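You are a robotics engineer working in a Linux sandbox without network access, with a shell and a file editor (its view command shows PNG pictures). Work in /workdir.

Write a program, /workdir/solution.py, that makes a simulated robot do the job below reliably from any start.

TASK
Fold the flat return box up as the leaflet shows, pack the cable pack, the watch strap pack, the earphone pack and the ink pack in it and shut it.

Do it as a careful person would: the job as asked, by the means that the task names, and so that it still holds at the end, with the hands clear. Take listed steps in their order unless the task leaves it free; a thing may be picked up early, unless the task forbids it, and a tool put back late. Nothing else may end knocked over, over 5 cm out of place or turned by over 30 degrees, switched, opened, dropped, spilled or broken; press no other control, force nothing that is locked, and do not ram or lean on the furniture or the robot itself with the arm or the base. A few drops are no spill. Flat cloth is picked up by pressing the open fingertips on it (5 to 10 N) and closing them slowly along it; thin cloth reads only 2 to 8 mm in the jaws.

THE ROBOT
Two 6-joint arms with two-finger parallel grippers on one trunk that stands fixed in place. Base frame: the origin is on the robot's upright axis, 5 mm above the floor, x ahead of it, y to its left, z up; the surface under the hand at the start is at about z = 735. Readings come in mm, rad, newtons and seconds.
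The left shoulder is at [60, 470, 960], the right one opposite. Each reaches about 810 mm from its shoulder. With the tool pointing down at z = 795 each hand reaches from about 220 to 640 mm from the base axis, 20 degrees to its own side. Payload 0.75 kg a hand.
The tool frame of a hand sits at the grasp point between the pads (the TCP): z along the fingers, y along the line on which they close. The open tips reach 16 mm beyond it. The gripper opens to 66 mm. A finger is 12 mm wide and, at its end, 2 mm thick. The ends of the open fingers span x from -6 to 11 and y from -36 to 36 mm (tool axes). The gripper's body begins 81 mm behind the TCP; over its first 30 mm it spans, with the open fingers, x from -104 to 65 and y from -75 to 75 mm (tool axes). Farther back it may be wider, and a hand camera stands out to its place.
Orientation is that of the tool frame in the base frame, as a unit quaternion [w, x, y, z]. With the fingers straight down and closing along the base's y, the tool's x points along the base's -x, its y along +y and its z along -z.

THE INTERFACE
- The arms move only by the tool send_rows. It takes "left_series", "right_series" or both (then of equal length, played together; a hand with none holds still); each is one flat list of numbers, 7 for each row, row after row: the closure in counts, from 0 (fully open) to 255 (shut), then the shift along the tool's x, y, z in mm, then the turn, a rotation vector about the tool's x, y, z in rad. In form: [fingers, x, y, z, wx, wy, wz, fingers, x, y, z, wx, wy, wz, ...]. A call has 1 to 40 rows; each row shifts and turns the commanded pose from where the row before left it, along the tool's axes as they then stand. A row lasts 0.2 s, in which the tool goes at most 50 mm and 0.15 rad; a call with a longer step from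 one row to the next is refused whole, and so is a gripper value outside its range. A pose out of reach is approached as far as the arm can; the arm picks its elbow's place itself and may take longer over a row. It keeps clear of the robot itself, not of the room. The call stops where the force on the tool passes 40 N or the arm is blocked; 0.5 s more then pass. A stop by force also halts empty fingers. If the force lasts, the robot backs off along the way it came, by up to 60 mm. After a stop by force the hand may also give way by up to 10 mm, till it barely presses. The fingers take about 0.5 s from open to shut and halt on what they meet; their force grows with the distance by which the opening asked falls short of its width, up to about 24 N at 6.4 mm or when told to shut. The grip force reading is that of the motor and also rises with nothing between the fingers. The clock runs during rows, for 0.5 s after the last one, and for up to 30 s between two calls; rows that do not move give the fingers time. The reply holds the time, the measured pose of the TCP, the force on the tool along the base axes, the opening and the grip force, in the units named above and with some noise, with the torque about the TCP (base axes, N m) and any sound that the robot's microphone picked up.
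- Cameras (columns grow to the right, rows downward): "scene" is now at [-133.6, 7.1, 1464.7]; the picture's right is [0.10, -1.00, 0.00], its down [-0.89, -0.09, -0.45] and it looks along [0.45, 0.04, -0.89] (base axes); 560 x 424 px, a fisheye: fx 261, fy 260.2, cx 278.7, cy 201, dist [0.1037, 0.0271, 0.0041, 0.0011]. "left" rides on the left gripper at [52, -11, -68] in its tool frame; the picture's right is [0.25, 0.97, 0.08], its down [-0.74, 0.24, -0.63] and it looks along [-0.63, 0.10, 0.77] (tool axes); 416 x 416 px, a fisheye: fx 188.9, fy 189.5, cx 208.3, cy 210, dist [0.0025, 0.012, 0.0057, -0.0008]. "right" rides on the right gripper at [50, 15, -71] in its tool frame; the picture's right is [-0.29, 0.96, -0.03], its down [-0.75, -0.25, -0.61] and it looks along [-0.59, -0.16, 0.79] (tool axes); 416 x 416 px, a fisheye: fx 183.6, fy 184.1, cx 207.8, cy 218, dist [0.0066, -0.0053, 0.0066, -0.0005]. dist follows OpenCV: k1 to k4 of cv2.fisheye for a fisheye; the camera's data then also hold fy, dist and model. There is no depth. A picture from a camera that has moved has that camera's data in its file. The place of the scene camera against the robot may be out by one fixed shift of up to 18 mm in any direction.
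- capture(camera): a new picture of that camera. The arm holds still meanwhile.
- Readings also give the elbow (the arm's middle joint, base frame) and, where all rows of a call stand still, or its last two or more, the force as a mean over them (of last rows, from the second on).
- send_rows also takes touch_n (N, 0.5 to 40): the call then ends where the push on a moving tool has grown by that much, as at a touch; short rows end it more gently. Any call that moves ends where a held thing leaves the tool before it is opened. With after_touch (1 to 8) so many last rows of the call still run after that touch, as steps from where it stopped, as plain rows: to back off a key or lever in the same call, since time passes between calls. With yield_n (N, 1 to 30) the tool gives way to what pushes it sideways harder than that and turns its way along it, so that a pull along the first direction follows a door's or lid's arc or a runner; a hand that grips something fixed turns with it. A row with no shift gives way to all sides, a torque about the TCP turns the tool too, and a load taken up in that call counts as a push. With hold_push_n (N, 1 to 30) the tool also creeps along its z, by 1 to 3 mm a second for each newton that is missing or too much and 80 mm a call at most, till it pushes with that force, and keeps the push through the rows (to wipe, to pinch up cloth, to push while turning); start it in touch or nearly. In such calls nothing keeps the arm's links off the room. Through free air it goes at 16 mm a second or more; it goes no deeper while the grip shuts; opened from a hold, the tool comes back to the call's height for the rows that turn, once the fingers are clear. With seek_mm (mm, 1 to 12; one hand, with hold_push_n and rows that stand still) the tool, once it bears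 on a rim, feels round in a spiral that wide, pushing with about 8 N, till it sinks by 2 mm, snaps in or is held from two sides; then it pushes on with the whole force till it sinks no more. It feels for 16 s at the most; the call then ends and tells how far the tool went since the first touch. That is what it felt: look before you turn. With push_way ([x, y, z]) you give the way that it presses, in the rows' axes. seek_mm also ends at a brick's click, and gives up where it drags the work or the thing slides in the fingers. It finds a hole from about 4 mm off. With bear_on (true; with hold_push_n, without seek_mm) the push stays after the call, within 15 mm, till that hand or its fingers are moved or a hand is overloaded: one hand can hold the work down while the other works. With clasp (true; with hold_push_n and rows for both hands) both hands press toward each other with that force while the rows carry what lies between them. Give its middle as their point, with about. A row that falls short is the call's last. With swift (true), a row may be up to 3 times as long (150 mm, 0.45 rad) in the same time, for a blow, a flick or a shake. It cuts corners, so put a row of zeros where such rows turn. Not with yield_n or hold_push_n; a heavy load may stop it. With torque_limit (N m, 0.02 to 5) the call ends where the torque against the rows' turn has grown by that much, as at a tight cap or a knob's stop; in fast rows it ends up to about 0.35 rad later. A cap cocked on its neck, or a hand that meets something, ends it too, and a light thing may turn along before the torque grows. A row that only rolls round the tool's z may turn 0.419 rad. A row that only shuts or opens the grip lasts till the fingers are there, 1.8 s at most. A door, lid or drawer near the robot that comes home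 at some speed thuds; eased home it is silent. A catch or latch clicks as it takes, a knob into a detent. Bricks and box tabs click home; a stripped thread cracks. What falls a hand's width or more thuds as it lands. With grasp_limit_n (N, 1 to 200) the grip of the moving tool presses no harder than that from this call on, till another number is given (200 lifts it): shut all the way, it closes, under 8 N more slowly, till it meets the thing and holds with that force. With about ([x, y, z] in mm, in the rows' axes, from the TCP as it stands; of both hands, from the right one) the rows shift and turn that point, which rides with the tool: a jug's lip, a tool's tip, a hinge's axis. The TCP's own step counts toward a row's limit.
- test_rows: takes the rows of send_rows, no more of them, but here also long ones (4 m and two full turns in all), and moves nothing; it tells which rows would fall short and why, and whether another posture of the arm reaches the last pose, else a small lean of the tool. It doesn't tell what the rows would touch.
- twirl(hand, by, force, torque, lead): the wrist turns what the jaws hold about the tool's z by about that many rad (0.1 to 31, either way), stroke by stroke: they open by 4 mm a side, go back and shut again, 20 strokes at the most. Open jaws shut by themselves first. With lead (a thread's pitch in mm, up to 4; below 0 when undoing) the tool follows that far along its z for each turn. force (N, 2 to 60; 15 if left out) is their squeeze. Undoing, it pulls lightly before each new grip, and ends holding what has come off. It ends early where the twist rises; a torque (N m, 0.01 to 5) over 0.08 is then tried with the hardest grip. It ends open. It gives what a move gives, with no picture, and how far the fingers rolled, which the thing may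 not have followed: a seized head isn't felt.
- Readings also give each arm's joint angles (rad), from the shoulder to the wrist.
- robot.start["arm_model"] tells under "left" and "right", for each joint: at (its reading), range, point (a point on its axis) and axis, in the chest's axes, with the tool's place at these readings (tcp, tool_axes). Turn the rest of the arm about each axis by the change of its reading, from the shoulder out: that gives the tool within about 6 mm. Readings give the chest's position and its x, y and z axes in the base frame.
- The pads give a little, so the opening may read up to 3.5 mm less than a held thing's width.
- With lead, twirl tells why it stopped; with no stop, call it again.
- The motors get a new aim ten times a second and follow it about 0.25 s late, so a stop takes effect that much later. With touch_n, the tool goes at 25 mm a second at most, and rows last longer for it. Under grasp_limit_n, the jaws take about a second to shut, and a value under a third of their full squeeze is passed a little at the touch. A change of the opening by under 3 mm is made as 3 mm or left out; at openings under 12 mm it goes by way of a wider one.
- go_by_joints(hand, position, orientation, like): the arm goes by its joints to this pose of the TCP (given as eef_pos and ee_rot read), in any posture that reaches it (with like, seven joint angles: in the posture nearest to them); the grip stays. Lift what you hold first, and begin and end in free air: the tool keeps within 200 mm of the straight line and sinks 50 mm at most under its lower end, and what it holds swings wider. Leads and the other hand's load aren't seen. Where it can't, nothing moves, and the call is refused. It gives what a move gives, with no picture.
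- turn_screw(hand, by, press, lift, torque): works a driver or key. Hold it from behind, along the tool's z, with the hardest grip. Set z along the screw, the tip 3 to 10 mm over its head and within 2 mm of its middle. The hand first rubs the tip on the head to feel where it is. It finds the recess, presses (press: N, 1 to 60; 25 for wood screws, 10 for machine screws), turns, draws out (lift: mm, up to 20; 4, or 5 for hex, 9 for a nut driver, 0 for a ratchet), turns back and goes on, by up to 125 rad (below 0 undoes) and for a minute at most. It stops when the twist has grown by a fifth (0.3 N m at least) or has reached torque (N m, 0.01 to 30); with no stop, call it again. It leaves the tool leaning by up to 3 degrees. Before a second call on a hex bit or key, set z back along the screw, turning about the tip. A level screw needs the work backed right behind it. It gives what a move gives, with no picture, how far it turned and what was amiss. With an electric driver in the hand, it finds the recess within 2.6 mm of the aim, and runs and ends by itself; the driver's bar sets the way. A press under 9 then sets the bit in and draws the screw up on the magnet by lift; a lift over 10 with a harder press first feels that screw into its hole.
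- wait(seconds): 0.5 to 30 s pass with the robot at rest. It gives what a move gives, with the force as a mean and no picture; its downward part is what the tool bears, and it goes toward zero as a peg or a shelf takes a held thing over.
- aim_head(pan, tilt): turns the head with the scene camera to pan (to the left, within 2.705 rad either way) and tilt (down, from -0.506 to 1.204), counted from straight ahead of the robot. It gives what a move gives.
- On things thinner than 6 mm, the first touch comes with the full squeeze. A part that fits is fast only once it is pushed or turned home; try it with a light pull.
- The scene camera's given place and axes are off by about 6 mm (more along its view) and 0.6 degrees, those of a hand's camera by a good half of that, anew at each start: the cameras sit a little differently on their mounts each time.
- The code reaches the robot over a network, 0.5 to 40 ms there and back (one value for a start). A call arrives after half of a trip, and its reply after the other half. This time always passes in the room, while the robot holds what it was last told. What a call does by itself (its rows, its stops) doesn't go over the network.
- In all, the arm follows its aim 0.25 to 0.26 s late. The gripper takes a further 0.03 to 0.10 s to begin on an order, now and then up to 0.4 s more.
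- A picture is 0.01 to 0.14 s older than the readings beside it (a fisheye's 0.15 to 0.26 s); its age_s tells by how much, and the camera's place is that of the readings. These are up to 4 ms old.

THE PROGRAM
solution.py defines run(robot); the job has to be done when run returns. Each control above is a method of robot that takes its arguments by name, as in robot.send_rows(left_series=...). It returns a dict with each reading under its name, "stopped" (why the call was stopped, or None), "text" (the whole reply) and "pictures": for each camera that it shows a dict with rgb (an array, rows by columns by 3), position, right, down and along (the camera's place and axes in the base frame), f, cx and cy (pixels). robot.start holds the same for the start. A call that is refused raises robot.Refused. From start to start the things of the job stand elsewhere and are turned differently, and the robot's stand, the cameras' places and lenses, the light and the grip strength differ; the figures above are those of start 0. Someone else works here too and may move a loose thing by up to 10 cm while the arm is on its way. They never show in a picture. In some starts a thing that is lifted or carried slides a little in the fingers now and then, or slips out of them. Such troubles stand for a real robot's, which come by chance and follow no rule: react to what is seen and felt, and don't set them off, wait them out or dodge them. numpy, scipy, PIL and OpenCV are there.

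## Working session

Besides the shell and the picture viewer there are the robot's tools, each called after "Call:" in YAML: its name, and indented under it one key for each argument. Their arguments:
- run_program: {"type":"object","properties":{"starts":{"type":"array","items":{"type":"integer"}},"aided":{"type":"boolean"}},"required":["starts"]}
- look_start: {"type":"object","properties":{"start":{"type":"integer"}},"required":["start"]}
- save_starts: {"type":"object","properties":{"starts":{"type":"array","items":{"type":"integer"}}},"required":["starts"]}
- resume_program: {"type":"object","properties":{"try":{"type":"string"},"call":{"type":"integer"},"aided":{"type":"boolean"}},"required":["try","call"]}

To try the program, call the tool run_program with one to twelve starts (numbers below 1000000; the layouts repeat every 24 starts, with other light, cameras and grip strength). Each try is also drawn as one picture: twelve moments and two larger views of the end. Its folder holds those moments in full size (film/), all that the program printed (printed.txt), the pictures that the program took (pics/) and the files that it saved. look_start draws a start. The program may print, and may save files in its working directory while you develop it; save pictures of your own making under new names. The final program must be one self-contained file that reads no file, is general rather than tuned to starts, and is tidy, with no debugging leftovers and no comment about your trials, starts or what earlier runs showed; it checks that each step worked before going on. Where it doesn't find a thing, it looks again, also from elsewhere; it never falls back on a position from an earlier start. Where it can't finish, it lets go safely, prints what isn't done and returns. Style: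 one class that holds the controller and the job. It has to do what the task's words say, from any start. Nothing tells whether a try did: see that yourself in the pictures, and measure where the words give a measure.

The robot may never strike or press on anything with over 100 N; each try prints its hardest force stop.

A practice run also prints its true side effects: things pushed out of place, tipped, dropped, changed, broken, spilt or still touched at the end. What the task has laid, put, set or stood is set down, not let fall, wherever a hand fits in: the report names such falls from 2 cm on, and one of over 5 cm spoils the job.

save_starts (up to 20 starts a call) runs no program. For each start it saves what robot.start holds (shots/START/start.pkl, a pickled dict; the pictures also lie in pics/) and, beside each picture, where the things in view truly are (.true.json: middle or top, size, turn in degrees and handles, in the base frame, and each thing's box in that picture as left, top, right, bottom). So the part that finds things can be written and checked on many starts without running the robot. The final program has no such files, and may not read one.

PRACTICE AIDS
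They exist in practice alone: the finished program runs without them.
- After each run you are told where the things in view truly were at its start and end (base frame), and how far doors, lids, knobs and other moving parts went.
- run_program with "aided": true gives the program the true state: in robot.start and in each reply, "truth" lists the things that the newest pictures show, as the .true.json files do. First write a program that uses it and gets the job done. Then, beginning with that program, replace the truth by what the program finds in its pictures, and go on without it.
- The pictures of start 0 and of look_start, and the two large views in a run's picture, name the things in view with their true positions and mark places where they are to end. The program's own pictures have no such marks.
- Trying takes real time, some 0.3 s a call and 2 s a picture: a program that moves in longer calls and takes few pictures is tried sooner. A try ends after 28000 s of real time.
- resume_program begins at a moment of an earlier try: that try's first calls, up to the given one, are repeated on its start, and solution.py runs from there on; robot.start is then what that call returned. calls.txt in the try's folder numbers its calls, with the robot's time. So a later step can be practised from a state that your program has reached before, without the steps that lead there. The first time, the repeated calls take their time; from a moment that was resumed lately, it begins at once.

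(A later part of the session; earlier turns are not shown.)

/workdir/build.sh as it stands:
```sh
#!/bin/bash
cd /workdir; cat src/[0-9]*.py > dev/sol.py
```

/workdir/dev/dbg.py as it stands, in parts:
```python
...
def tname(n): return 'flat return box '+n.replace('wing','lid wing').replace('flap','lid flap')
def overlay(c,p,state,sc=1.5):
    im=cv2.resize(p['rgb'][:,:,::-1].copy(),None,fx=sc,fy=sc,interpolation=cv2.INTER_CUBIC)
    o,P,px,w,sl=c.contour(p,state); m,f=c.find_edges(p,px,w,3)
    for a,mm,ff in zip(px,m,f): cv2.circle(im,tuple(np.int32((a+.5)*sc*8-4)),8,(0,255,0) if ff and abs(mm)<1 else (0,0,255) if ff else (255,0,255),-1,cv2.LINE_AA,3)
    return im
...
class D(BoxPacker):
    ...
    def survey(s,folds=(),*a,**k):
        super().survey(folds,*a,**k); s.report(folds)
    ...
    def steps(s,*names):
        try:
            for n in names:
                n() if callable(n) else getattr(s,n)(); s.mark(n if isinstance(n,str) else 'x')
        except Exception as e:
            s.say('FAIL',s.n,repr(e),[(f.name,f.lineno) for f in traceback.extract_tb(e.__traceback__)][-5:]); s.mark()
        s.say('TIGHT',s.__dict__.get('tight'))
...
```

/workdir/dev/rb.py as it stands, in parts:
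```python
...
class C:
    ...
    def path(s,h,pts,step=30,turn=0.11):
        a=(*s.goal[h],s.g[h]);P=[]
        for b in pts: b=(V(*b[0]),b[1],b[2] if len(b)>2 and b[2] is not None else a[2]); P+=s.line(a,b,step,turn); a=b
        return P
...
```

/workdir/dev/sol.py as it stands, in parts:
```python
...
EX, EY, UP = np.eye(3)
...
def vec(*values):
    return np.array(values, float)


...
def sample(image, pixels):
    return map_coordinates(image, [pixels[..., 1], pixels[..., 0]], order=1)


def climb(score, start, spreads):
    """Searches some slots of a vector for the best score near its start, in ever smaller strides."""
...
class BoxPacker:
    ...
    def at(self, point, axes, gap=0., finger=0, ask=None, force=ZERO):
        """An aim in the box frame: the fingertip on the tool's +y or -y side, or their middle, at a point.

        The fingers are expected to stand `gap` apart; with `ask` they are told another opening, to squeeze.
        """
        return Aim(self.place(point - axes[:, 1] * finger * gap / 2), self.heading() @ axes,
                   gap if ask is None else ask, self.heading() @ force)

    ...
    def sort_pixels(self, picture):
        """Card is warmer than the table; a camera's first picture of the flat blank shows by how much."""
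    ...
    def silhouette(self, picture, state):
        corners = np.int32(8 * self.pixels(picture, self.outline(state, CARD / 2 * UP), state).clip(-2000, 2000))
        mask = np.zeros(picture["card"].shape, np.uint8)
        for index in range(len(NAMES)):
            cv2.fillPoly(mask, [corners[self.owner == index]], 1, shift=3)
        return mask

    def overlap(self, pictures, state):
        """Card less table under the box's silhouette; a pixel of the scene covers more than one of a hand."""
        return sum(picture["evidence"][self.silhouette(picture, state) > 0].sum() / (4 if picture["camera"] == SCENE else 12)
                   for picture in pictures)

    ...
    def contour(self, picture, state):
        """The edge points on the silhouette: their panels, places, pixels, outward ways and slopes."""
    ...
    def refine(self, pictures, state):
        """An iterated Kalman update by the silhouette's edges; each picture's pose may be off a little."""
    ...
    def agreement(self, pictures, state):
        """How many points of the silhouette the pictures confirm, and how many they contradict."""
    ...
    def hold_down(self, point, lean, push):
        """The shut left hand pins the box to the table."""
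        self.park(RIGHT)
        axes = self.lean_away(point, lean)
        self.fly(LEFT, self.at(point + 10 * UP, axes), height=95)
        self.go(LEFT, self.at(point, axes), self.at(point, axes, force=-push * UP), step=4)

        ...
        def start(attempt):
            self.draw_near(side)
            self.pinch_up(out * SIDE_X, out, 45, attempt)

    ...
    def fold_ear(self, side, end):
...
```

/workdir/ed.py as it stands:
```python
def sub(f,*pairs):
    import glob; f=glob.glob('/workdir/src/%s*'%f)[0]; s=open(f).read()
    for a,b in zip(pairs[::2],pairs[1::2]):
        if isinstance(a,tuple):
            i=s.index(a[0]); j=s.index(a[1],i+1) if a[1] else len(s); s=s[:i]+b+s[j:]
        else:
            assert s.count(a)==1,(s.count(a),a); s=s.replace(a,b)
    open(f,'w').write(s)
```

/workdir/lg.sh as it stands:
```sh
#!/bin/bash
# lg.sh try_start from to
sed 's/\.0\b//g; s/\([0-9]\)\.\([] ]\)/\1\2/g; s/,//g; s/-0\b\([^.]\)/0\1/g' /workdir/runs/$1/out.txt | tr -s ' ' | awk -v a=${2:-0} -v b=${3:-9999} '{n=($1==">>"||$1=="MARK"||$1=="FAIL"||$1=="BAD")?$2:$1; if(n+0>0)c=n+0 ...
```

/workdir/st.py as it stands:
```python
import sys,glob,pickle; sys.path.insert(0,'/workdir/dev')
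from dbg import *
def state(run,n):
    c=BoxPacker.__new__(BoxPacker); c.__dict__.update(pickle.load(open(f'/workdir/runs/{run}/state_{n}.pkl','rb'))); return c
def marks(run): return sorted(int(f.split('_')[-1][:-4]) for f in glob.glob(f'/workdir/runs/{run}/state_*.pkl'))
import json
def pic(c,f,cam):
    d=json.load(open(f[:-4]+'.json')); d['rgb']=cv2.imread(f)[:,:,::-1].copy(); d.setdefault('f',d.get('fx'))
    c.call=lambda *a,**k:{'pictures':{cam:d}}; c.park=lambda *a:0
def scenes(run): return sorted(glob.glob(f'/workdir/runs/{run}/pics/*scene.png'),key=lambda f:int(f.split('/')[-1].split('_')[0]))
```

```bash
cd /workdir && cat src/3*.py
```

```text
    # ---------------------------------------------------------------- ways to handle card

    def let_go(self, hand):
        """Stops pushing, opens a little and draws the fingers back; a stop also ends the left hand's push, so that is renewed."""
        self.go(hand, Aim(*self.pose(hand), min(WIDE, self.gap(hand) + 16)), rest=1, grasp_limit_n=200, pressing=True)
        self.go(hand, self.shifted(hand, 5 * UP - 50 * self.aim[hand].axes[:, 2]), pressing=True)
        if self.aim[LEFT].force.any():
            self.go(LEFT, self.aim[LEFT]._replace(force=.9 * self.aim[LEFT].force), pressing=True)

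    def bend(self, name, least, usual, step, tries=3, others=(), focus=None):
        """Repeats a step, more boldly each time, until a fold is seen to rest at `least` or more.

        The step leaves this fold at about `usual`, and `others` holds further folds that it changes.
        """
        for attempt in range(tries):
            if self.fold(name) >= least:
                return
            expected = {name: usual, **dict(others)}
            try:
                step(attempt)
            except self.troubles as trouble:
                print(f"{name}: {trouble}")
                self.let_go(RIGHT)
                expected = {panel: self.fold(panel) for panel in expected}
            self.survey(expected, PANELS[name].hinge * (0, .5, 0) if focus is None else focus)
        require(self.fold(name) >= least - 4, f"the {name} doesn't stay folded")

    def lean_away(self, point, lean):
        """Tool axes in the box frame with which the left hand leans out of the right hand's way."""
        def ease(axes):
            return self.ease(LEFT, [self.at(point + height * UP, axes) for height in (0, 60)])

        ways = [vec(cos(angle), sin(angle), 0) @ self.heading() for angle in (90, 80, 70)]
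        return max([leaning(sign * way, lean * way) for way in ways for sign in (1, -1)], key=ease)

    def hold_down(self, point, lean, push):
        """The shut left hand pins the box to the table."""
        self.park(RIGHT)
        axes = self.lean_away(point, lean)
        self.fly(LEFT, self.at(point + 10 * UP, axes), height=95)
        self.go(LEFT, self.at(point, axes), self.at(point, axes, force=-push * UP), step=4)

    def haul(self, grasp, site):
        """The aims that slide the box to a site (x, y, yaw), so timed that the lid sweeps clear of the tray."""
        shift, swing = vec(*site[:2], self.state[BOX_Z] + 2) - self.origin(), site[2] - self.state[BOX_YAW]
        return [Aim(self.origin() + shift * np.clip([1.6 * part, 1.6 * part - .6 * (shift[1] > 0), 1], 0, 1)
                    + turn(UP, swing * part) @ (grasp.tip - self.origin()), turn(UP, swing * part) @ grasp.axes, 0)
                for part in np.linspace(0, 1, 11)]

    def slide(self, site):
        """Takes the box to a site by the wall that the right hand holds."""
        aims = self.haul(self.aim[RIGHT], site)
        self.go(RIGHT, *aims, aims[-1]._replace(tip=aims[-1].tip - 3 * UP, force=-3 * UP), step=15, holding=1)
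        self.state[[BOX_X, BOX_Y, BOX_YAW]] = site

    def carry(self, site, *walls):
        """Brings the box to a site by the handiest of some walls, given as points to grip."""
        for _ in range(4):
            if norm(self.origin()[:2] - site[:2]) < 12 and abs(self.state[BOX_YAW] - site[2]) < 7:
                return
            stage = (*site[:2], self.state[BOX_YAW] + np.clip(site[2] - self.state[BOX_YAW], -125, 125))
            grasps = [self.at(wall, leaning(sign * wall * (1, 1, 0)), 32) for wall in walls for sign in (1, -1)]
            grasp = max(grasps, key=lambda aim: self.ease(RIGHT, self.haul(aim, stage)))
            try:
                self.fly(RIGHT, grasp, *self.haul(grasp, stage))
                require(self.grip(RIGHT, 0) > 1, "the wall isn't in the fingers")
                self.slide(stage)
                self.grip(RIGHT, 30)
            except self.troubles as trouble:
                print(f"moving the box: {trouble}")
                self.let_go(RIGHT)
            self.survey()
        require(norm(self.origin()[:2] - site[:2]) < 30, "the box can't be moved")

    def pinch_up(self, hinge, out, length, attempt):
        """Starts a flat panel: one finger pins the card just behind the hinge, the other rolls the panel up by its edge."""
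        def pinned(lean, push, gap, ask=None, shift=ZERO):
            return self.at(foot + shift, leaning(out, lean * out), gap, -1, ask, -push * (UP + .1 * out))

        behind, shut = (5, 3.5, 6.5)[attempt % 3], length - 10
        span, foot = length + behind, hinge - behind * out + CARD * UP
        self.fly(RIGHT, pinned(1.5, 0, span + 13, shift=4 * UP - 6 * out), pinned(-20, 0, span), pinned(-46, 0, span))
        self.play({RIGHT: [pinned(1.5, push, span + 13, shift=-6 * out) for push in (0, 6, 12)]
                   + [pinned(1.5, 12, span + wider, shift=-(3 + wider / 4) * out) for wider in (8, 4, 0, 0)]})
        foot = self.fingertip(RIGHT, -out)
        self.go(RIGHT, pinned(7, 9, span), rest=1)
        level = np.clip(bearing(span, foot[2] - self.fingertip(RIGHT, out)[2]), 1.5, 6)
        self.go(RIGHT, pinned(level, 22, span))
        firm = 22 + np.clip(25 - self.reply["right_contact_force"][2], 0, 12)
        self.play({RIGHT: [pinned(level, firm, span, ask) for ask in (span, shut, shut)]}, grasp_limit_n=10)
        foot[:2], span = self.fingertip(RIGHT, -out)[:2], self.gap(RIGHT)
        require(span > length - 4, "its edge isn't in the fingers")
        self.play({RIGHT: [pinned(lean, np.interp(lean, (-46, -22, -12), (20, 22, firm)), span - 1, shut)
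                           for lean in np.linspace(level - 2, -46, 18)]})
        held = self.gap(RIGHT) > shut + 2.5
        self.play({RIGHT: [pinned(-40, 18, span - 1, shut), pinned(-34, 16, span - 1, shut), pinned(-28, 12, span + 4),
                           pinned(-28, 6, span + 4), pinned(-28, 0, span + 4)]})
        self.grip(RIGHT, span + 4, grasp_limit_n=200)
        require(held, "it slipped from the fingers")

    def crimp(self, hinge, out, length, start, end, push=20):
        """Overbends a panel that stands at an angle: one finger pins the card, the other closes over the panel."""
        def contact(angle, reach=length):
            return vec(behind + reach * cos(angle) + 1.5 * sin(angle), reach * sin(angle) - 1.5 * cos(angle) - 1.5)

        def lean_for(angle):
            lean = bearing(*contact(angle)) - np.degrees(np.arcsin(min(1, contact(start)[1] / norm(contact(angle)))))
            if start > 55:
                return min(38, max(lean, .6 * (angle - start)), bearing(*contact(angle, .6 * length)) if angle > 100 else 90)
            return lean if angle <= 110 else np.interp(angle, (110, 160), (lean_for(110), 46))

        def closed(angle, force, squeeze, lift=0):
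            lean, (x, z) = lean_for(angle), contact(angle)
            gap = x * cos(lean) + z * sin(lean) if angle < 90 + lean else (x * sin(angle) - z * cos(angle)) / sin(angle - lean)
            gap = min(WIDE, gap - min(0, squeeze))
            return self.at(hinge - out * behind + UP * (CARD + lift), leaning(out, -lean * out), gap, -1,
                           gap - max(0, squeeze), -force * UP)

        behind = min(46, 63 - length * cos(start) - 1.5 * sin(start))
        rest = (.62 if end > 100 else .55) * end - 5
        forth = [closed(angle, push, 2.5) for angle in np.linspace(start, end, int((end - start) / 6) + 2)]
        back = [closed(angle, .8 * push, 1) for angle in np.linspace(end, rest, int((end - rest) / 8) + 1)[1:]]
        self.fly(RIGHT, closed(start, 0, -6, 4), *forth)
        self.play({RIGHT: [closed(start, force, -6) for force in (0, 5, 12, push, push)] + forth})
        if end > 140:
            self.pause(12)
        self.play({RIGHT: back + [closed(rest, 8, -5), closed(rest, 0, -5)]})

    def swing(self, grasp, start, end, rest, opening, seconds=4):
        """Takes a panel by its faces, turns it past where it is to rest, and lets it go there.

        `grasp(angle, gap, back)` is the aim at an angle of the panel, drawn back along the fingers.
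        """
        forth = [grasp(angle, 0, 0) for angle in np.linspace(start, end, 12)]
        self.fly(RIGHT, grasp(start, opening, 38), *forth)
        self.go(RIGHT, grasp(start, opening, 0), step=10)
        require(1 < self.grip(RIGHT, 0) < 4, "the card isn't in the fingers")
        self.go(RIGHT, *forth)
        self.pause(seconds)
        require(self.gap(RIGHT) > 1, "the card slipped from the fingers")
        self.go(RIGHT, *[grasp(angle, 0, 0) for angle in np.linspace(end, rest, 5)])
        self.grip(RIGHT, 28)
        self.go(RIGHT, grasp(rest, 28, 60), step=20)

    # ---------------------------------------------------------------- folding

    def handiness(self, side, shift=ZERO):
        """How freely the right arm would fold a side if the blank were shifted."""
        out = MIRROR[side] * EX
        aims = [self.at(out * reach + shift @ self.heading(), leaning(out, out * lean), 54, -1)
                for reach, lean in ((78, 6), (78, -20), (78, -40), (45, -44))]
        return self.ease(RIGHT, aligned(aims, self.way_round(RIGHT, aims)))

    def draw_near(self, side):
        """Draws the blank over the table under the open fingertips if the arm hardly gets at a side."""
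        if self.handiness(side) > .11:
            return
        outline = self.outline(self.state, ZERO)
        least, most = np.minimum(0, FREE_TABLE[0] - outline.min(0)), np.maximum(0, FREE_TABLE[1] - outline.max(0))
        shift = max(grid(200, 25).reshape(-1, 3).clip(least, most),
                    key=lambda shift: min(.2, self.handiness(side, shift)) - norm(shift) / 4000)
        if norm(shift) > 10:
            start = self.at(vec(0, 24, 2.5), leaning(EY), WIDE)
            end = start._replace(tip=start.tip + shift)
            self.fly(RIGHT, start._replace(tip=start.tip + 8 * UP), end)
            self.go(RIGHT, start, *[aim._replace(force=5 * unit(shift) - 12 * UP) for aim in (start, end)], end, step=6)
            self.state[BOX_X:BOX_YAW] += shift
            self.survey()

    def fold_side(self, side):
        def start(attempt):
            self.draw_near(side)
            self.pinch_up(out * SIDE_X, out, 45, attempt)

        def overbend(end):
            self.draw_near(side)
            self.crimp(out * SIDE_X, out, 45, min(70, self.fold(name)), end)

        name, out = f"{side} side", MIRROR[side] * EX
        self.bend(name, 12, 20, start, 6)
        self.bend(name, 34, 43, lambda attempt: overbend(86))
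        self.bend(name, 58, 72, lambda attempt: overbend(135))
        self.bend(name, 82, 88, lambda attempt: overbend(150 + 6 * attempt),
                  others={f"{side} front ear": -10, f"{side} back ear": -10})

    def fold_sides(self):
        self.fold_side(RIGHT)
        for site in (TURNING_SITE, SIDE_SITE):
            self.carry(site, vec(87, 0, 25))
        self.fold_side(LEFT)

    def fold_ear(self, side, end):
        def grasp(angle, gap, back):
            wall = self.fold(f"{side} side")
            up, way = rising(wall, out), cos(angle) * ahead + sin(angle) * rising(wall + 90, out)
            point = out * SIDE_X + ahead * EAR_Y + CARD / 2 * UP + up * (30 + back) + way * (40 if end == "front" else 37)
            return self.at(point, tool(-up, np.cross(up, way)), gap)

        name, out = f"{side} {end} ear", MIRROR[side] * EX
        ahead = PANELS[name].out
        self.bend(name, 83, 89, lambda attempt: self.swing(grasp, self.fold(name), 153 + 7 * attempt, 90, 40, 5))

    def raise_front_wall(self):
        """Slips a finger under the lifted inner wall, takes the front wall behind it by its faces and turns it up."""
        def under(y, z, lean, gap=22):
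            return self.at(vec(0, y, z), leaning(-EY, -lean * EY), gap, 1)

        def raised(angle, gap=0, back=0, push=0):
            return self.at(beyond(-EY, (38 + back, angle)), leaning(-EY, (angle - 90) * EY), gap, force=-push * UP)

        deep = [under(-144, 15, 52), under(-142, 25, 62), under(-108, 25, 62), under(-108, 27, 62, 6)]
        forth = [raised(angle, push=3) for angle in (40, 55, 70, 85)]
        self.fly(RIGHT, under(-171, 6, 45, 32), *deep, *forth)
        self.go(RIGHT, under(-166, 3, 45, 32), under(-146, 3, 45, 28), *deep, step=5)
        require(self.grip(RIGHT, 0) > 1, "the card isn't in the fingers")
        self.go(RIGHT, *forth, raised(65), raised(45), step=6)
        self.grip(RIGHT, 28)
        self.go(RIGHT, raised(45, 28, 72), step=15)

    def bend_inner_wall(self):
        def grasp(angle, gap, back):
            wall, top = self.fold("front wall"), self.fold("front wall") + self.fold("wall top")
            return self.at(beyond(-EY, (WALL, wall), (WALL_TOP, top), (18 + back, top + angle)),
                           leaning(-EY, (top + angle - 90) * EY), gap)

        self.swing(grasp, self.fold("inner wall"), 90, 45, 36, 1)

    def roll_inner_wall(self):
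        """One finger backs the front wall while the other rolls the inner wall over the ears and down against it."""
        def straddled(wall, top, inner, push=0, clear=1.5, squeeze=0):
            point = beyond(-EY, (WALL, wall), (WALL_TOP, wall + top), (30, wall + top + inner), (-clear, wall + top + inner + 90))
            rise = max(0, point[2] - 20)
            run = max(point[1] + WALL_Y + (1.5 + 18.5 * cos(wall)) / sin(wall), .84 * rise)
            gap = np.hypot(run, rise)
            return self.at(point, leaning(-EY, -bearing(run, rise) * EY), min(gap, WIDE), -1, gap - squeeze, push * EY)

        start = vec(*map(self.fold, FRONT), 0)
        upright = vec(90, *np.maximum(start[1:3], (8, 54)), 4)
        over = [straddled(*stage) for stage in np.linspace(start, upright, 8)]
        down = [straddled(*stage, squeeze=2) for stage in np.linspace(upright, (90, 58, 122, 1), 12)]
        near = straddled(*start, clear=10)
        self.fly(RIGHT, near._replace(tip=near.tip - 25 * near.axes[:, 2]), *over, *down)
        self.go(RIGHT, near, *over, step=6, rest=1)
        self.go(RIGHT, *down, step=3)
        require(self.grip(RIGHT, 0) > 6.5, "the walls aren't in the fingers")
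        self.go(RIGHT, *[self.at(vec(x, -65.7, z), leaning(EY), 12) for x, z in ((0, 21), (0, 12), (35, 12))], step=4, rest=1)
        require(6.5 < self.grip(RIGHT, 0) < 10.5, "the inner wall doesn't lie against the front wall")
        self.expect(FRONT, (90, 60, 120))

    def lighten_grip(self):
        """Eases the right hand's grip; jaws that keep their full squeeze take hold anew."""
        for _ in range(5):
            self.grip(RIGHT, 0, grasp_limit_n=12)
            if self.reply["right_finger_force"] < 17.5:
                return
            self.grip(RIGHT, self.gap(RIGHT) + 4, grasp_limit_n=200)
            self.go(RIGHT, self.aim[RIGHT]._replace(gap=0), rest=5)

    def press_tabs_home(self):
        """The left hand presses on the double wall while the right eases its grip, so that its tabs snap in."""
        def pressed(x, height, push=0, gap=0):
            return self.at(vec(x, -63, height), leaning(EX, -45 * EX), gap, force=-push * UP)

        self.fly(LEFT, pressed(-110, 110), pressed(-66, 45))
        self.lighten_grip()
        self.glance(LEFT, SCENE)
        self.go(LEFT, pressed(-66, 60), step=15)
        self.settle(LEFT)
        self.go(LEFT, pressed(-66, 53), pressed(-66, 51, 10), step=4)
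        self.heard = ""
        for push, squeeze in ((22, 10), (25, 8), (26, 6), (27, 5), (28, 4), (28, 3)):
            self.go(LEFT, pressed(-66, 50, push), pressing=True)
            self.grip(RIGHT, 0, grasp_limit_n=squeeze)
            if "click" in self.heard:
                self.grip(RIGHT, 18)
                self.pause(6)
                break
        self.grip(RIGHT, self.aim[RIGHT].gap, grasp_limit_n=200)
        self.go(LEFT, pressed(-66, 50), rest=2)
        self.go(LEFT, pressed(-68, 60, gap=12), pressed(-110, 90, gap=12))
        self.park(LEFT)
        self.grip(RIGHT, 30)
        require("click" in self.heard, "its tabs don't snap in")

    def fold_front(self):
        def lock(attempt):
            if attempt:
                self.park(LEFT)
                self.carry(FRONT_SITE, *sides)
                self.hold_down(vec(-20, 140, 2.5), 42, 16)
                if self.fold("wall top") > 60:
                    self.expect(FRONT, SPRUNG_BACK)
                self.survey({name: self.fold(name) for name in FRONT})
            try:
                self.roll_inner_wall()
                self.park(LEFT)
                self.slide(LATCH_SITE)
                self.press_tabs_home()
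            finally:
                self.expect(FRONT, SPRUNG_BACK)

        sides = vec(87, 0, 25), vec(-87, 0, 25)
        self.carry(FRONT_SITE, *sides)
        self.hold_down(vec(-20, 140, 2.5), 42, 16)
        self.survey()
        for side in HANDS:
            self.fold_ear(side, "front")
        self.bend("inner wall", 8, 16, lambda attempt: self.pinch_up(-121 * EY, -EY, 44, attempt), 6)
        self.bend("front wall", 28, 42, lambda attempt: self.raise_front_wall(), others={"inner wall": 9})
        self.bend("inner wall", 30, 44, lambda attempt: self.bend_inner_wall(), others={"front wall": 42})
        self.bend("front wall", 83, 90, lock, others={"wall top": 85, "inner wall": 95})

    def raise_back_wall(self, end):
        """Tips the box by its front wall onto its back wall, which stays flat on the table with the lid."""
        def tipped(angle, gap=0, push=0):
            tilt = turn(EX, -angle)
            return self.at(beyond(EY) + tilt @ (vec(0, -65.7, 14) - beyond(EY)), tilt @ leaning(EY), gap, force=-push * UP)

        forth = [tipped(angle, 0, 2) for angle in np.linspace(0, end, 9)]
        self.fly(RIGHT, tipped(0, 36), *forth)
        require(self.grip(RIGHT, 0) > 6, "the front wall isn't in the fingers")
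        self.go(RIGHT, *forth, step=12, holding=4)
        self.pause(8)
        self.go(RIGHT, *map(tipped, np.linspace(end, 0, 9)), step=14, holding=4)
        self.grip(RIGHT, 30)

    def fold_wing(self, side):
        """Bends a wing up in the fingers, then squeezes it flat onto the lid so that it springs back square."""
        def frame(reach):
            wall, lid = self.fold("back wall"), self.fold("lid")
            return lid_point(wall, lid, reach) + out * LID_X, rising(wall + lid), rising(wall + lid + 90)

        def grasp(angle, gap, back):
            hinge, up, inward = frame(94)
            way = out * cos(angle) + inward * sin(angle)
            fingers = up * cos(12) + way * sin(12)
            return self.at(hinge + 25 * way + back * fingers, tool(-fingers, np.cross(up, way)), gap)

        def squeezed(angle, sunk=0, back=0, ask=None):
            hinge, up, inward = frame(91)
            lean = 45
            for _ in range(5):
                under = vec(-22, -1.5 - 6 * cos(lean))
                span = vec(32 * cos(angle) + 1.5 * sin(angle) + 6 * sin(lean), 32 * sin(angle) - 1.5 * cos(angle) - 6 * cos(lean)) - under
                lean = min(90, bearing(*span))
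            return self.at(hinge + out * under[0] + inward * (under[1] - sunk) + up * back,
                           tool(-up, out * cos(lean) + inward * sin(lean)), norm(span), -1, ask)

        def squeeze(attempt):
            forth = [squeezed(angle, -5) for angle in np.linspace(45, 175, 10)]
            self.fly(RIGHT, squeezed(30, 8, 85), *forth)
            self.go(RIGHT, squeezed(30, 8), step=15)
            self.go(RIGHT, *forth, squeezed(175, -5, ask=0), step=5, rest=3 + 15 * attempt)
            self.go(RIGHT, *map(squeezed, range(160, 59, -20)), squeezed(50, 8), step=6)
            self.go(RIGHT, squeezed(50, 8, 90), step=20)

        name, out = f"{side} wing", MIRROR[side] * EX
        self.bend(name, 40, 60, lambda attempt: self.swing(grasp, self.fold(name), 118, 66, 46))
        self.bend(name, 83, 90, squeeze)

    def fold_flap(self):
        """The flap has to keep some spring, for only its rub on the front wall keeps the lid shut."""
        def grasp(angle, gap, back):
            wall, lid = np.interp(angle, (70, 125), (self.fold("back wall"), 25)), self.fold("lid")
            way = rising(wall + lid + angle)
            return self.at(lid_point(wall, lid, LID) + (20 + back) * way, tool(-way, np.cross(EX, way)), gap)

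        self.bend("flap", 55, 70, lambda attempt: self.swing(grasp, self.fold("flap"), 125, 70, 50))

    def fold_back(self):
        self.carry(BACK_SITE, vec(0, -65.7, 25))
        self.hold_down(vec(0, -65.7, 48), 45, 16)
        self.survey()
        for side in HANDS:
            self.fold_ear(side, "back")
        self.park(LEFT)
        self.bend("back wall", 30, 39, lambda attempt: self.raise_back_wall(86))
        self.hold_down(vec(0, 15, 2.5), 42, 22)
        self.survey(focus=100 * EY)
        for side in HANDS:
            self.fold_wing(side)
        self.fold_flap()
        self.park(LEFT)
```

```bash
cd /workdir && cat src/4*.py src/5*.py
```

```text
    # ---------------------------------------------------------------- the tray

    def move_tray(self, goal, tolerance, packs=()):
        """The left hand slides the tray by its rim, clear of the packs on it, until its middle is at a goal."""
        tried = []
        for attempt in range(4):
            tray, drops, picture = self.find_tray()
            shift = vec(*goal[:2], tray[2]) - tray[:3]
            if norm(shift) < tolerance + 6 * attempt and abs(wrap(goal[3] - tray[3], 180)) < 20:
                return
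            require(attempt < 3, "the tray can't be moved")
            taken = np.vstack([tray[:3], *tried] + [border(self.footprint(picture, pack, tray, 140)[0]) for pack in packs])
            swing = turn(UP, np.clip(wrap(goal[3] - tray[3], 180), -40, 40))
            options = []
            for point, side in zip(border(tray, -4), np.repeat(range(4), 9)):
                across = turn(UP, tray[3] + 90 * side) @ EX
                grasp = Aim(vec(*point[:2], self.state[BOX_Z] + TRAY_FLOOR + 2), leaning(across), 30 if packs else 50)
                aims = [grasp, Aim(tray[:3] + shift + swing @ (grasp.tip - tray[:3]), swing @ grasp.axes, 0)]
                ease = min(.08, self.ease(LEFT, aligned(aims, self.way_round(LEFT, aims))))
                lever = norm(np.cross(point - tray[:3], unit(shift)))
                options.append((min(32, norm(taken - point).min()) + 50 * min(.4, drops[side]) + 300 * ease - .12 * lever, aims))
            grasp, end = max(options, key=lambda option: option[0])[1]
            tried.append(grasp.tip)
            self.fly(LEFT, grasp._replace(tip=grasp.tip + 22 * UP), end)
            self.go(LEFT, grasp, step=6, pressing=True)
            if self.grip(LEFT, 0) > .8:
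                self.go(LEFT, end, step=10, holding=.8, pressing=True)
            self.let_go(LEFT)

    def make_room(self):
        """Slides the tray out of the box's way, to where the left hand reaches all of it."""
        tray = self.tray = self.find_tray()[0]
        corners = border(tray, 0, (-.5,))
        shift = vec(min(0, max(325 - tray[0], 470 - corners[:, 0].max())), max(0, RELAY[1] + 42 - corners[:, 1].min()))
        if shift[1] > 5 or norm(corners[:, :2] - self.shoulder[LEFT][:2]).max() > 615:
            self.move_tray(tray + np.r_[shift, np.zeros(4)], 8, PACKS)

    def tray_clearance(self):
        """By how much the box is clear of the place where the tray stood."""
        return border(self.tray, 0, (-.5,))[:, 1].min() - self.outline(self.state, ZERO)[:, 1].max()

    def push_box_away(self):
        """The open fingers steer the shut box away from the table's edge and from the tray's old place."""
        def pushing(angle, ahead):
            swing = turn(UP, angle)
            return self.at(pivot + swing @ (vec(0, ahead - WALL_Y - 8, 22) - pivot), swing @ leaning(EX), WIDE)

        pivot, bend = -220 * EX, np.clip(wrap(-123 - self.state[BOX_YAW]), 0, 60)
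        straight = 50 - min(40, bend)
        aims = [pushing(0, -20), *(pushing(angle, 0) for angle in np.linspace(0, bend, 10)), pushing(bend, straight)]
        self.fly(RIGHT, *aims)
        self.go(RIGHT, *aims, pushing(bend, straight - 15))
        self.state[BOX_X:BOX_YAW] = self.place(pivot + turn(UP, bend) @ (straight * EY - pivot))
        self.state[BOX_YAW] += bend

    # ---------------------------------------------------------------- packing

    def over(self, hand, block, height, gap):
        """The aim with the fingers across a pack's width; it leans where it is far out or close to the trunk."""
        back = (self.shoulder[hand] - block[:3]) * (1, 1, 0)
        lean = np.clip((norm(back) - 575) / 3.5, 0, 20) * unit(back) + np.clip((270 - block[0]) / 1.6, 0, 35) * EX
        return Aim(block[:3] + height * UP, leaning(turn(UP, block[3]) @ EX, lean), gap)

    def picker(self, block):
        """The hand that is to take a pack from where it lies, with the other hand out of its way."""
        hand, other = HANDS if norm(block[:2] - self.shoulder[RIGHT][:2]) < 560 else HANDS[::-1]
        self.park(other)
        return hand

    def seek(self, pack, around, from_afar):
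        if from_afar:
            self.park(*HANDS)
            return self.footprint(self.capture(SCENE), pack, around, 260)[0]
        hand = self.picker(around)
        self.overlook(hand, vec(*around[:2], self.state[BOX_Z]), 260)
        return self.recognise(self.capture(hand), pack, around, 200)[0]

    def hover(self, pack, guess):
        """Brings a hand squarely over a pack, and tells the hand and the pack's footprint."""
        block = guess
        for attempt in range(4):
            for _ in range(3):
                hand = self.picker(block)
                near = norm(self.aim[hand].tip[:2] - block[:2]) < 100
                self.fly(hand, self.over(hand, block, HOVER, WIDE), height=HOVER if near or hand == LEFT else None)
                last, (block, clearness) = block, self.recognise(self.capture(hand), pack, block, 110)
                if clearness < .05:
                    break
                if clearness > .09 and norm(block[:2] - last[:2]) < 10 and abs(wrap(block[3] - last[3], 180)) < 15:
                    return hand, block
            block = self.seek(pack, guess, attempt % 2 == 0)
        raise RuntimeError(f"the {pack.name} isn't to be seen")

    def berth(self, pack, block, outward=0):
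        """A pack's place in the box, which leaves room for the fingers and for the lid's wings and flap."""
        x, y = np.multiply(pack.corner, (66 + outward - block[5] / 2, 44 + outward - block[4] / 2))
        return vec(*self.place(vec(x, y + 2, CARD)), self.state[BOX_YAW] + 90, *block[4:])

    def transfer(self, hand, block, goal, room):
        """Takes a pack with a light grip and sets it down at a goal."""
        self.fly(hand, self.over(hand, block, 32, block[4] + room), height=32)
        self.go(hand, self.over(hand, block, GRIP_HEIGHT, block[4] + room), step=6)
        require(self.pose(hand)[0][2] < block[2] + GRIP_HEIGHT + 5, "a finger is blocked")
        width = self.grip(hand, 0, grasp_limit_n=8)
        require(abs(width - block[4]) < 8, "it isn't in the fingers")
        self.fly(hand, self.over(hand, goal, GRIP_HEIGHT + 8, 0), height=HOVER if hand == RIGHT else 38, holding=width - 6)
        self.go(hand, self.over(hand, goal, GRIP_HEIGHT, 0), step=3, holding=width - 6)
        self.grip(hand, width + 7)
        self.go(hand, self.over(hand, goal, HOVER, width + 7), step=12, grasp_limit_n=200)

    def stow(self, pack, block):
        """Only the right hand reaches into the box, so the left hand passes it the packs that lie too far."""
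        for attempt in range(10):
            hand, block = self.hover(pack, block)
            goal = self.berth(pack, block)
            miss = block - self.berth(pack, block, 2.5)
            if np.abs(miss[:3] @ self.heading())[:2].max() < 6 + attempt / 2 and abs(wrap(miss[3], 180)) < 8 + attempt:
                return block
            if hand == LEFT:
                goal = vec(*RELAY, block[2] - TRAY_FLOOR, 90, *block[4:])
            try:
                self.transfer(hand, block, goal, (14, 10, 20)[attempt % 3])
                block = vec(*goal[:2], block[2], *goal[3:])
            except self.troubles as trouble:
                print(f"{pack.name}: {trouble}")
                self.let_go(hand)
                lost_at = self.pose(hand)[0]
                if hand == RIGHT:
                    self.survey()
                block = self.seek(pack, lost_at, False)
        raise RuntimeError(f"the {pack.name} can't be put in the box")

    def pack_all(self):
        for pack in PACKS:
            block = self.seek(pack, vec(*RELAY) + (30, 120), True)
            self.survey()
            self.stow(pack, block)

    # ---------------------------------------------------------------- the lid

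    def tuck_lid(self):
        """The right hand spans back wall and lid and lowers the lid, while the left guides the flap in."""
        def pushing(wall, lid, reach, clear):
            return self.at(lid_point(wall, lid, reach, -clear), leaning(EY, 55 * EY), WIDE, -1)

        def spanning(lid):
            heel = vec(0, WALL_Y + CARD / 2, 38)
            point = min((lid_point(90, lid, reach, -CARD / 2) for reach in np.arange(40, 70, .25)),
                        key=lambda point: abs(norm(point - heel) - WIDE))
            return point, leaning(EY, bearing(heel[1] - point[1], point[2] - heel[2]) * EY), WIDE

        def guiding(lid, flap, clear=2.5):
            return beyond(EY, (WALL, 90), (LID, 90 + lid), (25, 90 + lid + flap), (clear, lid + flap)), guide, 0

        def steer(**paths):
            """Plays both hands' paths, and then makes up for most of what the card has pushed them off by."""
            self.play({hand: [self.at(point + lack[hand], axes, gap, -1) for point, axes, gap in path]
                       for hand, path in paths.items()})
            for hand, path in paths.items():
                lack[hand] = np.clip(lack[hand] + .7 * (path[-1][0] - self.fingertip(hand, -EY)), -15, 15)
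            y, z = (self.fingertip(RIGHT, -EY) - lid_point(90, 90, 0, -CARD / 2))[1:]
            return bearing(z, -y)

        stop, lack = vec(0, -WALL_Y - CARD, 38), dict.fromkeys(HANDS, ZERO)
        self.park(RIGHT)
        guide = self.lean_away(stop, 55)
        self.fly(LEFT, self.at(stop - 15 * EY, guide), height=70)
        self.go(LEFT, self.at(stop, guide))
        raising = [pushing(*stage) for stage in ((39, 0, 110, 16), (60, 0, 100, 6), (75, 0, 70, 4), (85, 5, 56, 4), (90, 33, 55, 3))]
        self.fly(RIGHT, pushing(36, 0, 135, 27), *raising, self.at(*spanning(90), -1), height=220)
        self.go(RIGHT, *raising, step=6)
        steer(right=[spanning(lid) for lid in range(42, 67, 3)])
        for _ in range(3):
            angle = steer(right=[spanning(66)])
        self.go(LEFT, self.at(stop + (0, -28, 4), guide), self.at(stop + (0, -28, 42), guide), self.at(*guiding(angle, 70, 12)))
        self.settle(LEFT)
        steer(left=[guiding(angle, 70, 8)] + [guiding(angle, flap) for flap in range(70, 111, 8)], right=[spanning(66)])
        for lids in ((66,), (68, 70, 72), (73, 75, 77)):
            steer(left=[guiding(lid, 109) for lid in lids], right=list(map(spanning, lids)))
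        tucked = any(steer(right=[spanning(79), spanning(82)]) > 80 for _ in range(3))
        self.go(LEFT, self.at(stop + (0, -18, 20), guide))
        require(tucked, "the flap doesn't go in")
        require(steer(right=list(map(spanning, (85, 88, 91, 91)))) > 83, "the lid is blocked")
        steer(right=[spanning(93)])
        self.pause(8)

    def press_shut(self):
        """Presses the lid's edge and the double wall beside it flush."""
        def pressed(height, push=0):
            return self.at(vec(0, -64, height), leaning(EX), WIDE, force=-push * UP)

        self.fly(RIGHT, pressed(60))
        self.go(RIGHT, pressed(49), pressed(48, 26), step=4, rest=10, pressing=True)
        self.go(RIGHT, pressed(49), pressed(60))

    def shut(self):
        def tuck(attempt):
            try:
                self.tuck_lid()
            finally:
                self.expect(("back wall", "lid"), (50, 40))
                self.park(LEFT)

        self.park(LEFT)
        self.survey()
        self.bend("lid", 82, 91, tuck, others={"back wall": 88, "flap": 88}, focus=130 * EY)
        self.press_shut()

    # ---------------------------------------------------------------- the job

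    def prepare(self):
        self.find_box()
        for hand in HANDS:
            self.calibrate(hand)
        self.make_room()
        self.park(LEFT)
        self.survey()

    def finish(self):
        for _ in range(3):
            self.push_box_away()
            self.survey()
            if self.outline(self.state, ZERO)[:, 0].min() > SURE_TABLE and self.tray_clearance() > 10:
                break
        self.press_shut()
        self.move_tray(self.tray, 22)
        self.survey({"lid": 91}, 130 * EY)
        self.park(*HANDS)
        require(self.fold("lid") > 80, "the lid has come open")

    def withdraw(self):
        for hand in HANDS:
            with suppress(*self.troubles):
                self.let_go(hand)
        with suppress(*self.troubles):
            if self.tray is not None and self.tray_clearance() > 0:
                self.move_tray(self.tray, 22, PACKS)
        with suppress(*self.troubles):
            self.park(*HANDS)

    def work(self):
        """Takes the steps in the leaflet's order; if one fails for good, tells which are left."""
        steps = [("finding the box", self.prepare), ("folding the sides", self.fold_sides),
                 ("folding the front", self.fold_front), ("folding the back and the lid", self.fold_back),
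                 ("packing", self.pack_all), ("shutting the lid", self.shut), ("tidying up", self.finish)]
        for index, (_, step) in enumerate(steps):
            try:
                step()
            except self.troubles as trouble:
                self.withdraw()
                print(f"Stopped because {trouble}. Not done:", ", ".join(name for name, _ in steps[index:]))
                return
        print("The box is folded, packed and shut.")


def run(robot):
    BoxPacker(robot).work()
```

```bash
cd /workdir && cat > t33.py <<'E'
from st import *
import sys
def load(c,run,n):
    (st,doubt,g,spreads),pics,T,hues,*_=pickle.load(open(f'runs/{run}/u{n:04d}.pkl','rb'))
    c.state,c.doubt,c.hues=st.copy(),doubt.copy(),{k:(list(v)+[105])[:4] for k,v in hues.items()}
    return [c.sort_pixels(p) for p in pics],list(g),spreads,T
if __name__=='__main__':
  for a in sys.argv[1:]:
    run,n=a.split('@'); n=int(n)
    c=state(run,marks(run)[0])
    P,g,sp,T=load(c,run,n)
    print(a,'guess',g[0][40:44].round(1),'true',T.get('flat return box',{}).get('centre'),T.get('flat return box',{}).get('yaw'))
    for tag in ('mask','nomask','noclimb'):
        P,g,sp,T=load(c,run,n)
        if tag=='nomask':
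            for p in P: p['evidence']=p['card']-p['table']
        s0=g[0] if tag=='noclimb' else climb(lambda t:c.overlap(P,t),g[0],sp)
        s1=c.refine(P,s0)[0]
        print('  ',tag,s0[40:44].round(1),s1[40:44].round(1),c.agreement(P,s1))
E
ls runs | tail -15; python t33.py 140_start60@260 136_start49@276
```

```text
136_start46
136_start47
136_start48
136_start49
136_start50
136_start55
137_start55
138_start49
139_start45
140_start48
140_start49
140_start51
140_start55
140_start58
140_start60
140_start60@260 guess [ 325.  -151.2  738.3 -168.1] true [329.0, -150.0, 743.0] -168.0
   mask [ 341.  -147.2  738.3 -172.6] [ 327.5 -146.6  738.3 -166.4] (np.int64(53), np.int64(65))
   nomask [ 327.  -145.2  738.3 -166.6] [ 327.5 -146.6  738.3 -166.4] (np.int64(53), np.int64(72))
   noclimb [ 325.  -151.2  738.3 -168.1] [ 327.5 -146.6  738.3 -166.4] (np.int64(53), np.int64(65))
136_start49@276 guess [ 323.3 -149.8  741.4 -167.3] true [325.0, -152.0, 747.0] -167.0
   mask [ 329.3 -149.8  741.4 -168.1] [ 325.7 -147.7  741.4 -166.3] (np.int64(68), np.int64(32))
   nomask [ 323.3 -145.8  741.4 -165.8] [ 325.7 -147.7  741.4 -166.3] (np.int64(68), np.int64(32))
   noclimb [ 323.3 -149.8  741.4 -167.3] [ 325.7 -147.7  741.4 -166.3] (np.int64(68), np.int64(32))
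```

```bash
cd /workdir && cat > t34.py <<'E'
from t33 import *
ims=[]
for a in sys.argv[1:]:
    run,n=a.split('@'); n=int(n)
    c=state(run,marks(run)[0])
    P,g,sp,T=load(c,run,n)
    s1=c.refine(P,climb(lambda t:c.overlap(P,t),g[0],sp))[0]; p=P[0]
    im=overlay(c,p,s1,2.)
    pixels, ways = c.contour(p, s1)[2:4]
    inside, outside = (sample(p["evidence"], pixels + out * ways) for out in (-3, 3))
    covered = sample(np.float32(c.silhouette(p, s1)), pixels - 5 * ways) > .9
    for q in pixels[covered&(inside<-.5)]: cv2.circle(im,tuple(np.int32(q*2)),4,(255,0,0),1)
    for q in pixels[outside>.5]: cv2.circle(im,tuple(np.int32(q*2)),4,(0,255,255),1)
    print({SHORT[k]:(round(c.state[FOLD[k]]),round(s1[FOLD[k]]),T.get(tname(k),{}).get('now')) for k in FOLD})
    ims.append(im)
cv2.imwrite('v/a.png',np.hstack(ims))
E
python t34.py 140_start60@260 136_start49@276
```

```text
{'fw': (89, 89, 89.4), 'wt': (84, 84, 81.8), 'iw': (95, 95, 97.2), 'bw': (0, 0, -0.7), 'lid': (0, 0, 0.0), 'flap': (0, 0, None), 'rs': (89, 89, 88.9), 'ls': (89, 89, 88.9), 'rfe': (88, 88, None), 'lfe': (87, 87, None), 'rbe': (-11, -11, -9.9), 'lbe': (-9, -9, -9.5), 'rw': (0, 0, None), 'lw': (0, 0, None)}
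{'fw': (89, 89, 89.4), 'wt': (84, 84, 82.1), 'iw': (95, 95, 96.9), 'bw': (0, 0, -0.7), 'lid': (0, 0, 0.1), 'flap': (0, 0, None), 'rs': (90, 89, 88.9), 'ls': (89, 89, 88.9), 'rfe': (87, 87, None), 'lfe': (86, 86, None), 'rbe': (-14, -14, -13.4), 'lbe': (-11, -10, -10.4), 'rw': (0, 0, None), 'lw': (0, 0, None)}
```

View /workdir/v/a.png

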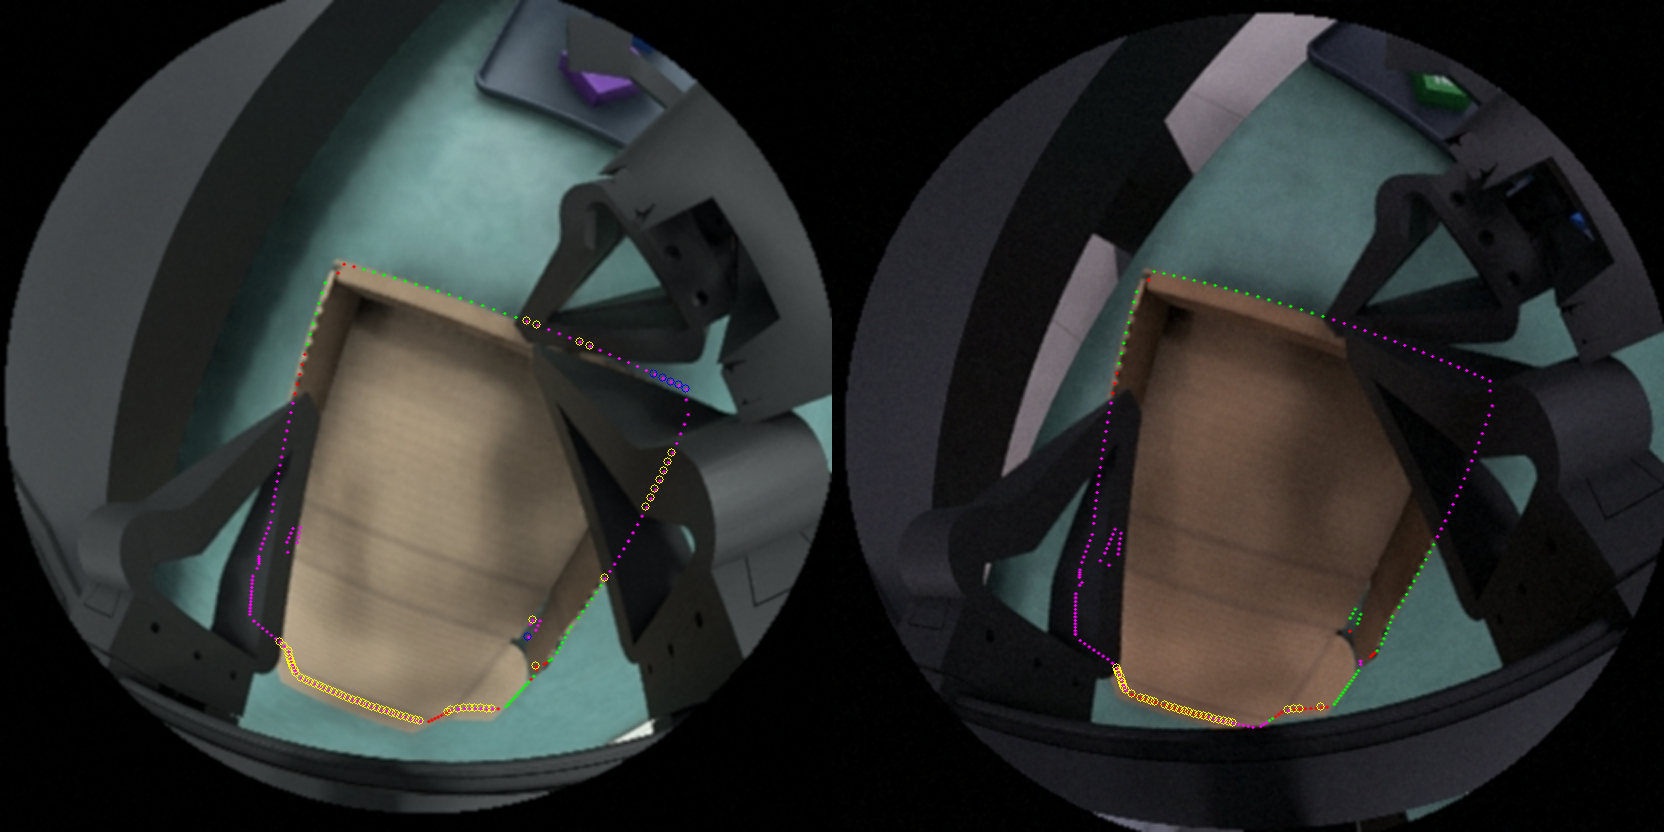

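```bash
cd /workdir && cat > t35.py <<'E'
from st import *
import sys,os
for run in sorted(os.listdir('runs')):
    if run[:3] not in sys.argv[1:]: continue
    z0=None; out=[]
    for f in sorted(glob.glob(f'runs/{run}/u*.pkl')):
        (st,doubt,g,spreads),pics,T,*_=pickle.load(open(f,'rb'))
        b=T.get('flat return box')
        if not b: continue
        z0=z0 or b['centre'][2]
        if abs(st[43]+168)<12 and st[FOLD['back wall']]<10: out.append('%s:%d'%(f[-8:-4].lstrip('0'),b['centre'][2]-z0))
    print(run,*out)
E
python t35.py 130 131 132 133 134 135 136 140
```

```text
130_start42
131_start42
132_start42
133_start42
134_start42
135_start39
136_start44 3:0 5:0 7:0 9:0 11:0 13:0 15:0 17:0 19:0 21:0 23:0 25:0 27:0 29:0 31:0 33:0 35:0 37:0 51:0 57:0 69:0 77:0 84:0 90:0 96:0 102:0 278:0 285:2 297:1 309:1
136_start45 261:0 268:0 280:0 292:0
136_start46 258:0 265:2 277:1 289:0
136_start47 242:0 248:0 260:0 272:0
136_start48
136_start49 269:0 276:3 278:2 290:1 302:1
136_start50 241:1 247:1 259:1 270:1
136_start55 272:0 279:1 291:1 301:0
140_start48 246:0 253:2 265:1 277:1
140_start49 254:0 261:0 272:0 284:0
140_start51 272:0 279:1 289:0 301:0
140_start55 255:0 262:1 273:0 285:0
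140_start58
140_start60 253:0 260:4 262:3 273:1 285:0
```

```bash
cd /workdir && python - <<'E'
from ed import sub
sub(3,'''    def hold_down(self, point, lean, push):
        """The shut left hand pins the box to the table."""''','''    def hold_down(self, point, lean, push, inward=0):
        """The shut left hand pins the box to the table; on the front wall it also pushes inward, lest the box tip."""''',
'self.at(point, axes, force=-push * UP), step=4)\n\n    def haul','self.at(point, axes, force=inward * EY - push * UP), step=4)\n\n    def haul',
'self.hold_down(vec(0, -65.7, 48), 45, 16)','self.hold_down(vec(0, -65.7, 48), 45, 16, inward=2.5)')
E
./build.sh; ./lg.sh 140_start60 250 290; ./lg.sh 136_start49 265 305
cat > solution.py <<'E'
import sys; sys.path.insert(0,'/workdir/dev')
from dbg import *
def run(robot):
    t=robot.start['time_s']
    st=min([('140_start60',253),('136_start49',269)],key=lambda s:np.abs(pickle.load(open(f'/workdir/runs/{s[0]}/state_{s[1]}.pkl','rb'))['command']['right'].tip-robot.start['right_eef_pos']).sum()+100*abs(t-{253:T1,269:T2}[s[1]]))
    c=D(robot,st); c.verbose=['hold_down']
    c.steps(lambda:(c.hold_down(vec(0, -65.7, 48), 45, 16, inward=2.5),c.survey(),c.fold_ear('right','back'),c.fold_ear('left','back')))
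E
echo "T1=$(./lg.sh 140_start60 253 253 | grep -o '[0-9]*s' | head -1 | tr -d s); T2=$(./lg.sh 136_start49 269 269 | grep -o '[0-9]*s' | head -1| tr -d s)" >> solution.py; tail -1 solution.py
```

```text
253 549s [ 325 -151 -168] e -2 1 0 152/7
 BAD 260 survey 53/65
262 567s [ 327 -147 -167] e 0 4 0 227/42
273 598s [ 328 -148 -167] e 0 2 0 135/8 rbe=89(89)
285 629s [ 328 -148 -167] e 0 2 0 130/8 lbe=89(90)
269 562s [ 323 -150 -167] e -1 0 0 162/0
 BAD 276 survey 68/32
278 580s [ 326 -148 -167] e 1 2 0 264/4
290 612s [ 326 -149 -167] e 0 1 0 135/0 rbe=89(90)
302 643s [ 326 -149 -168] e 0 1 -1 126/0 lbe=89(89)
T1=549; T2=562
```

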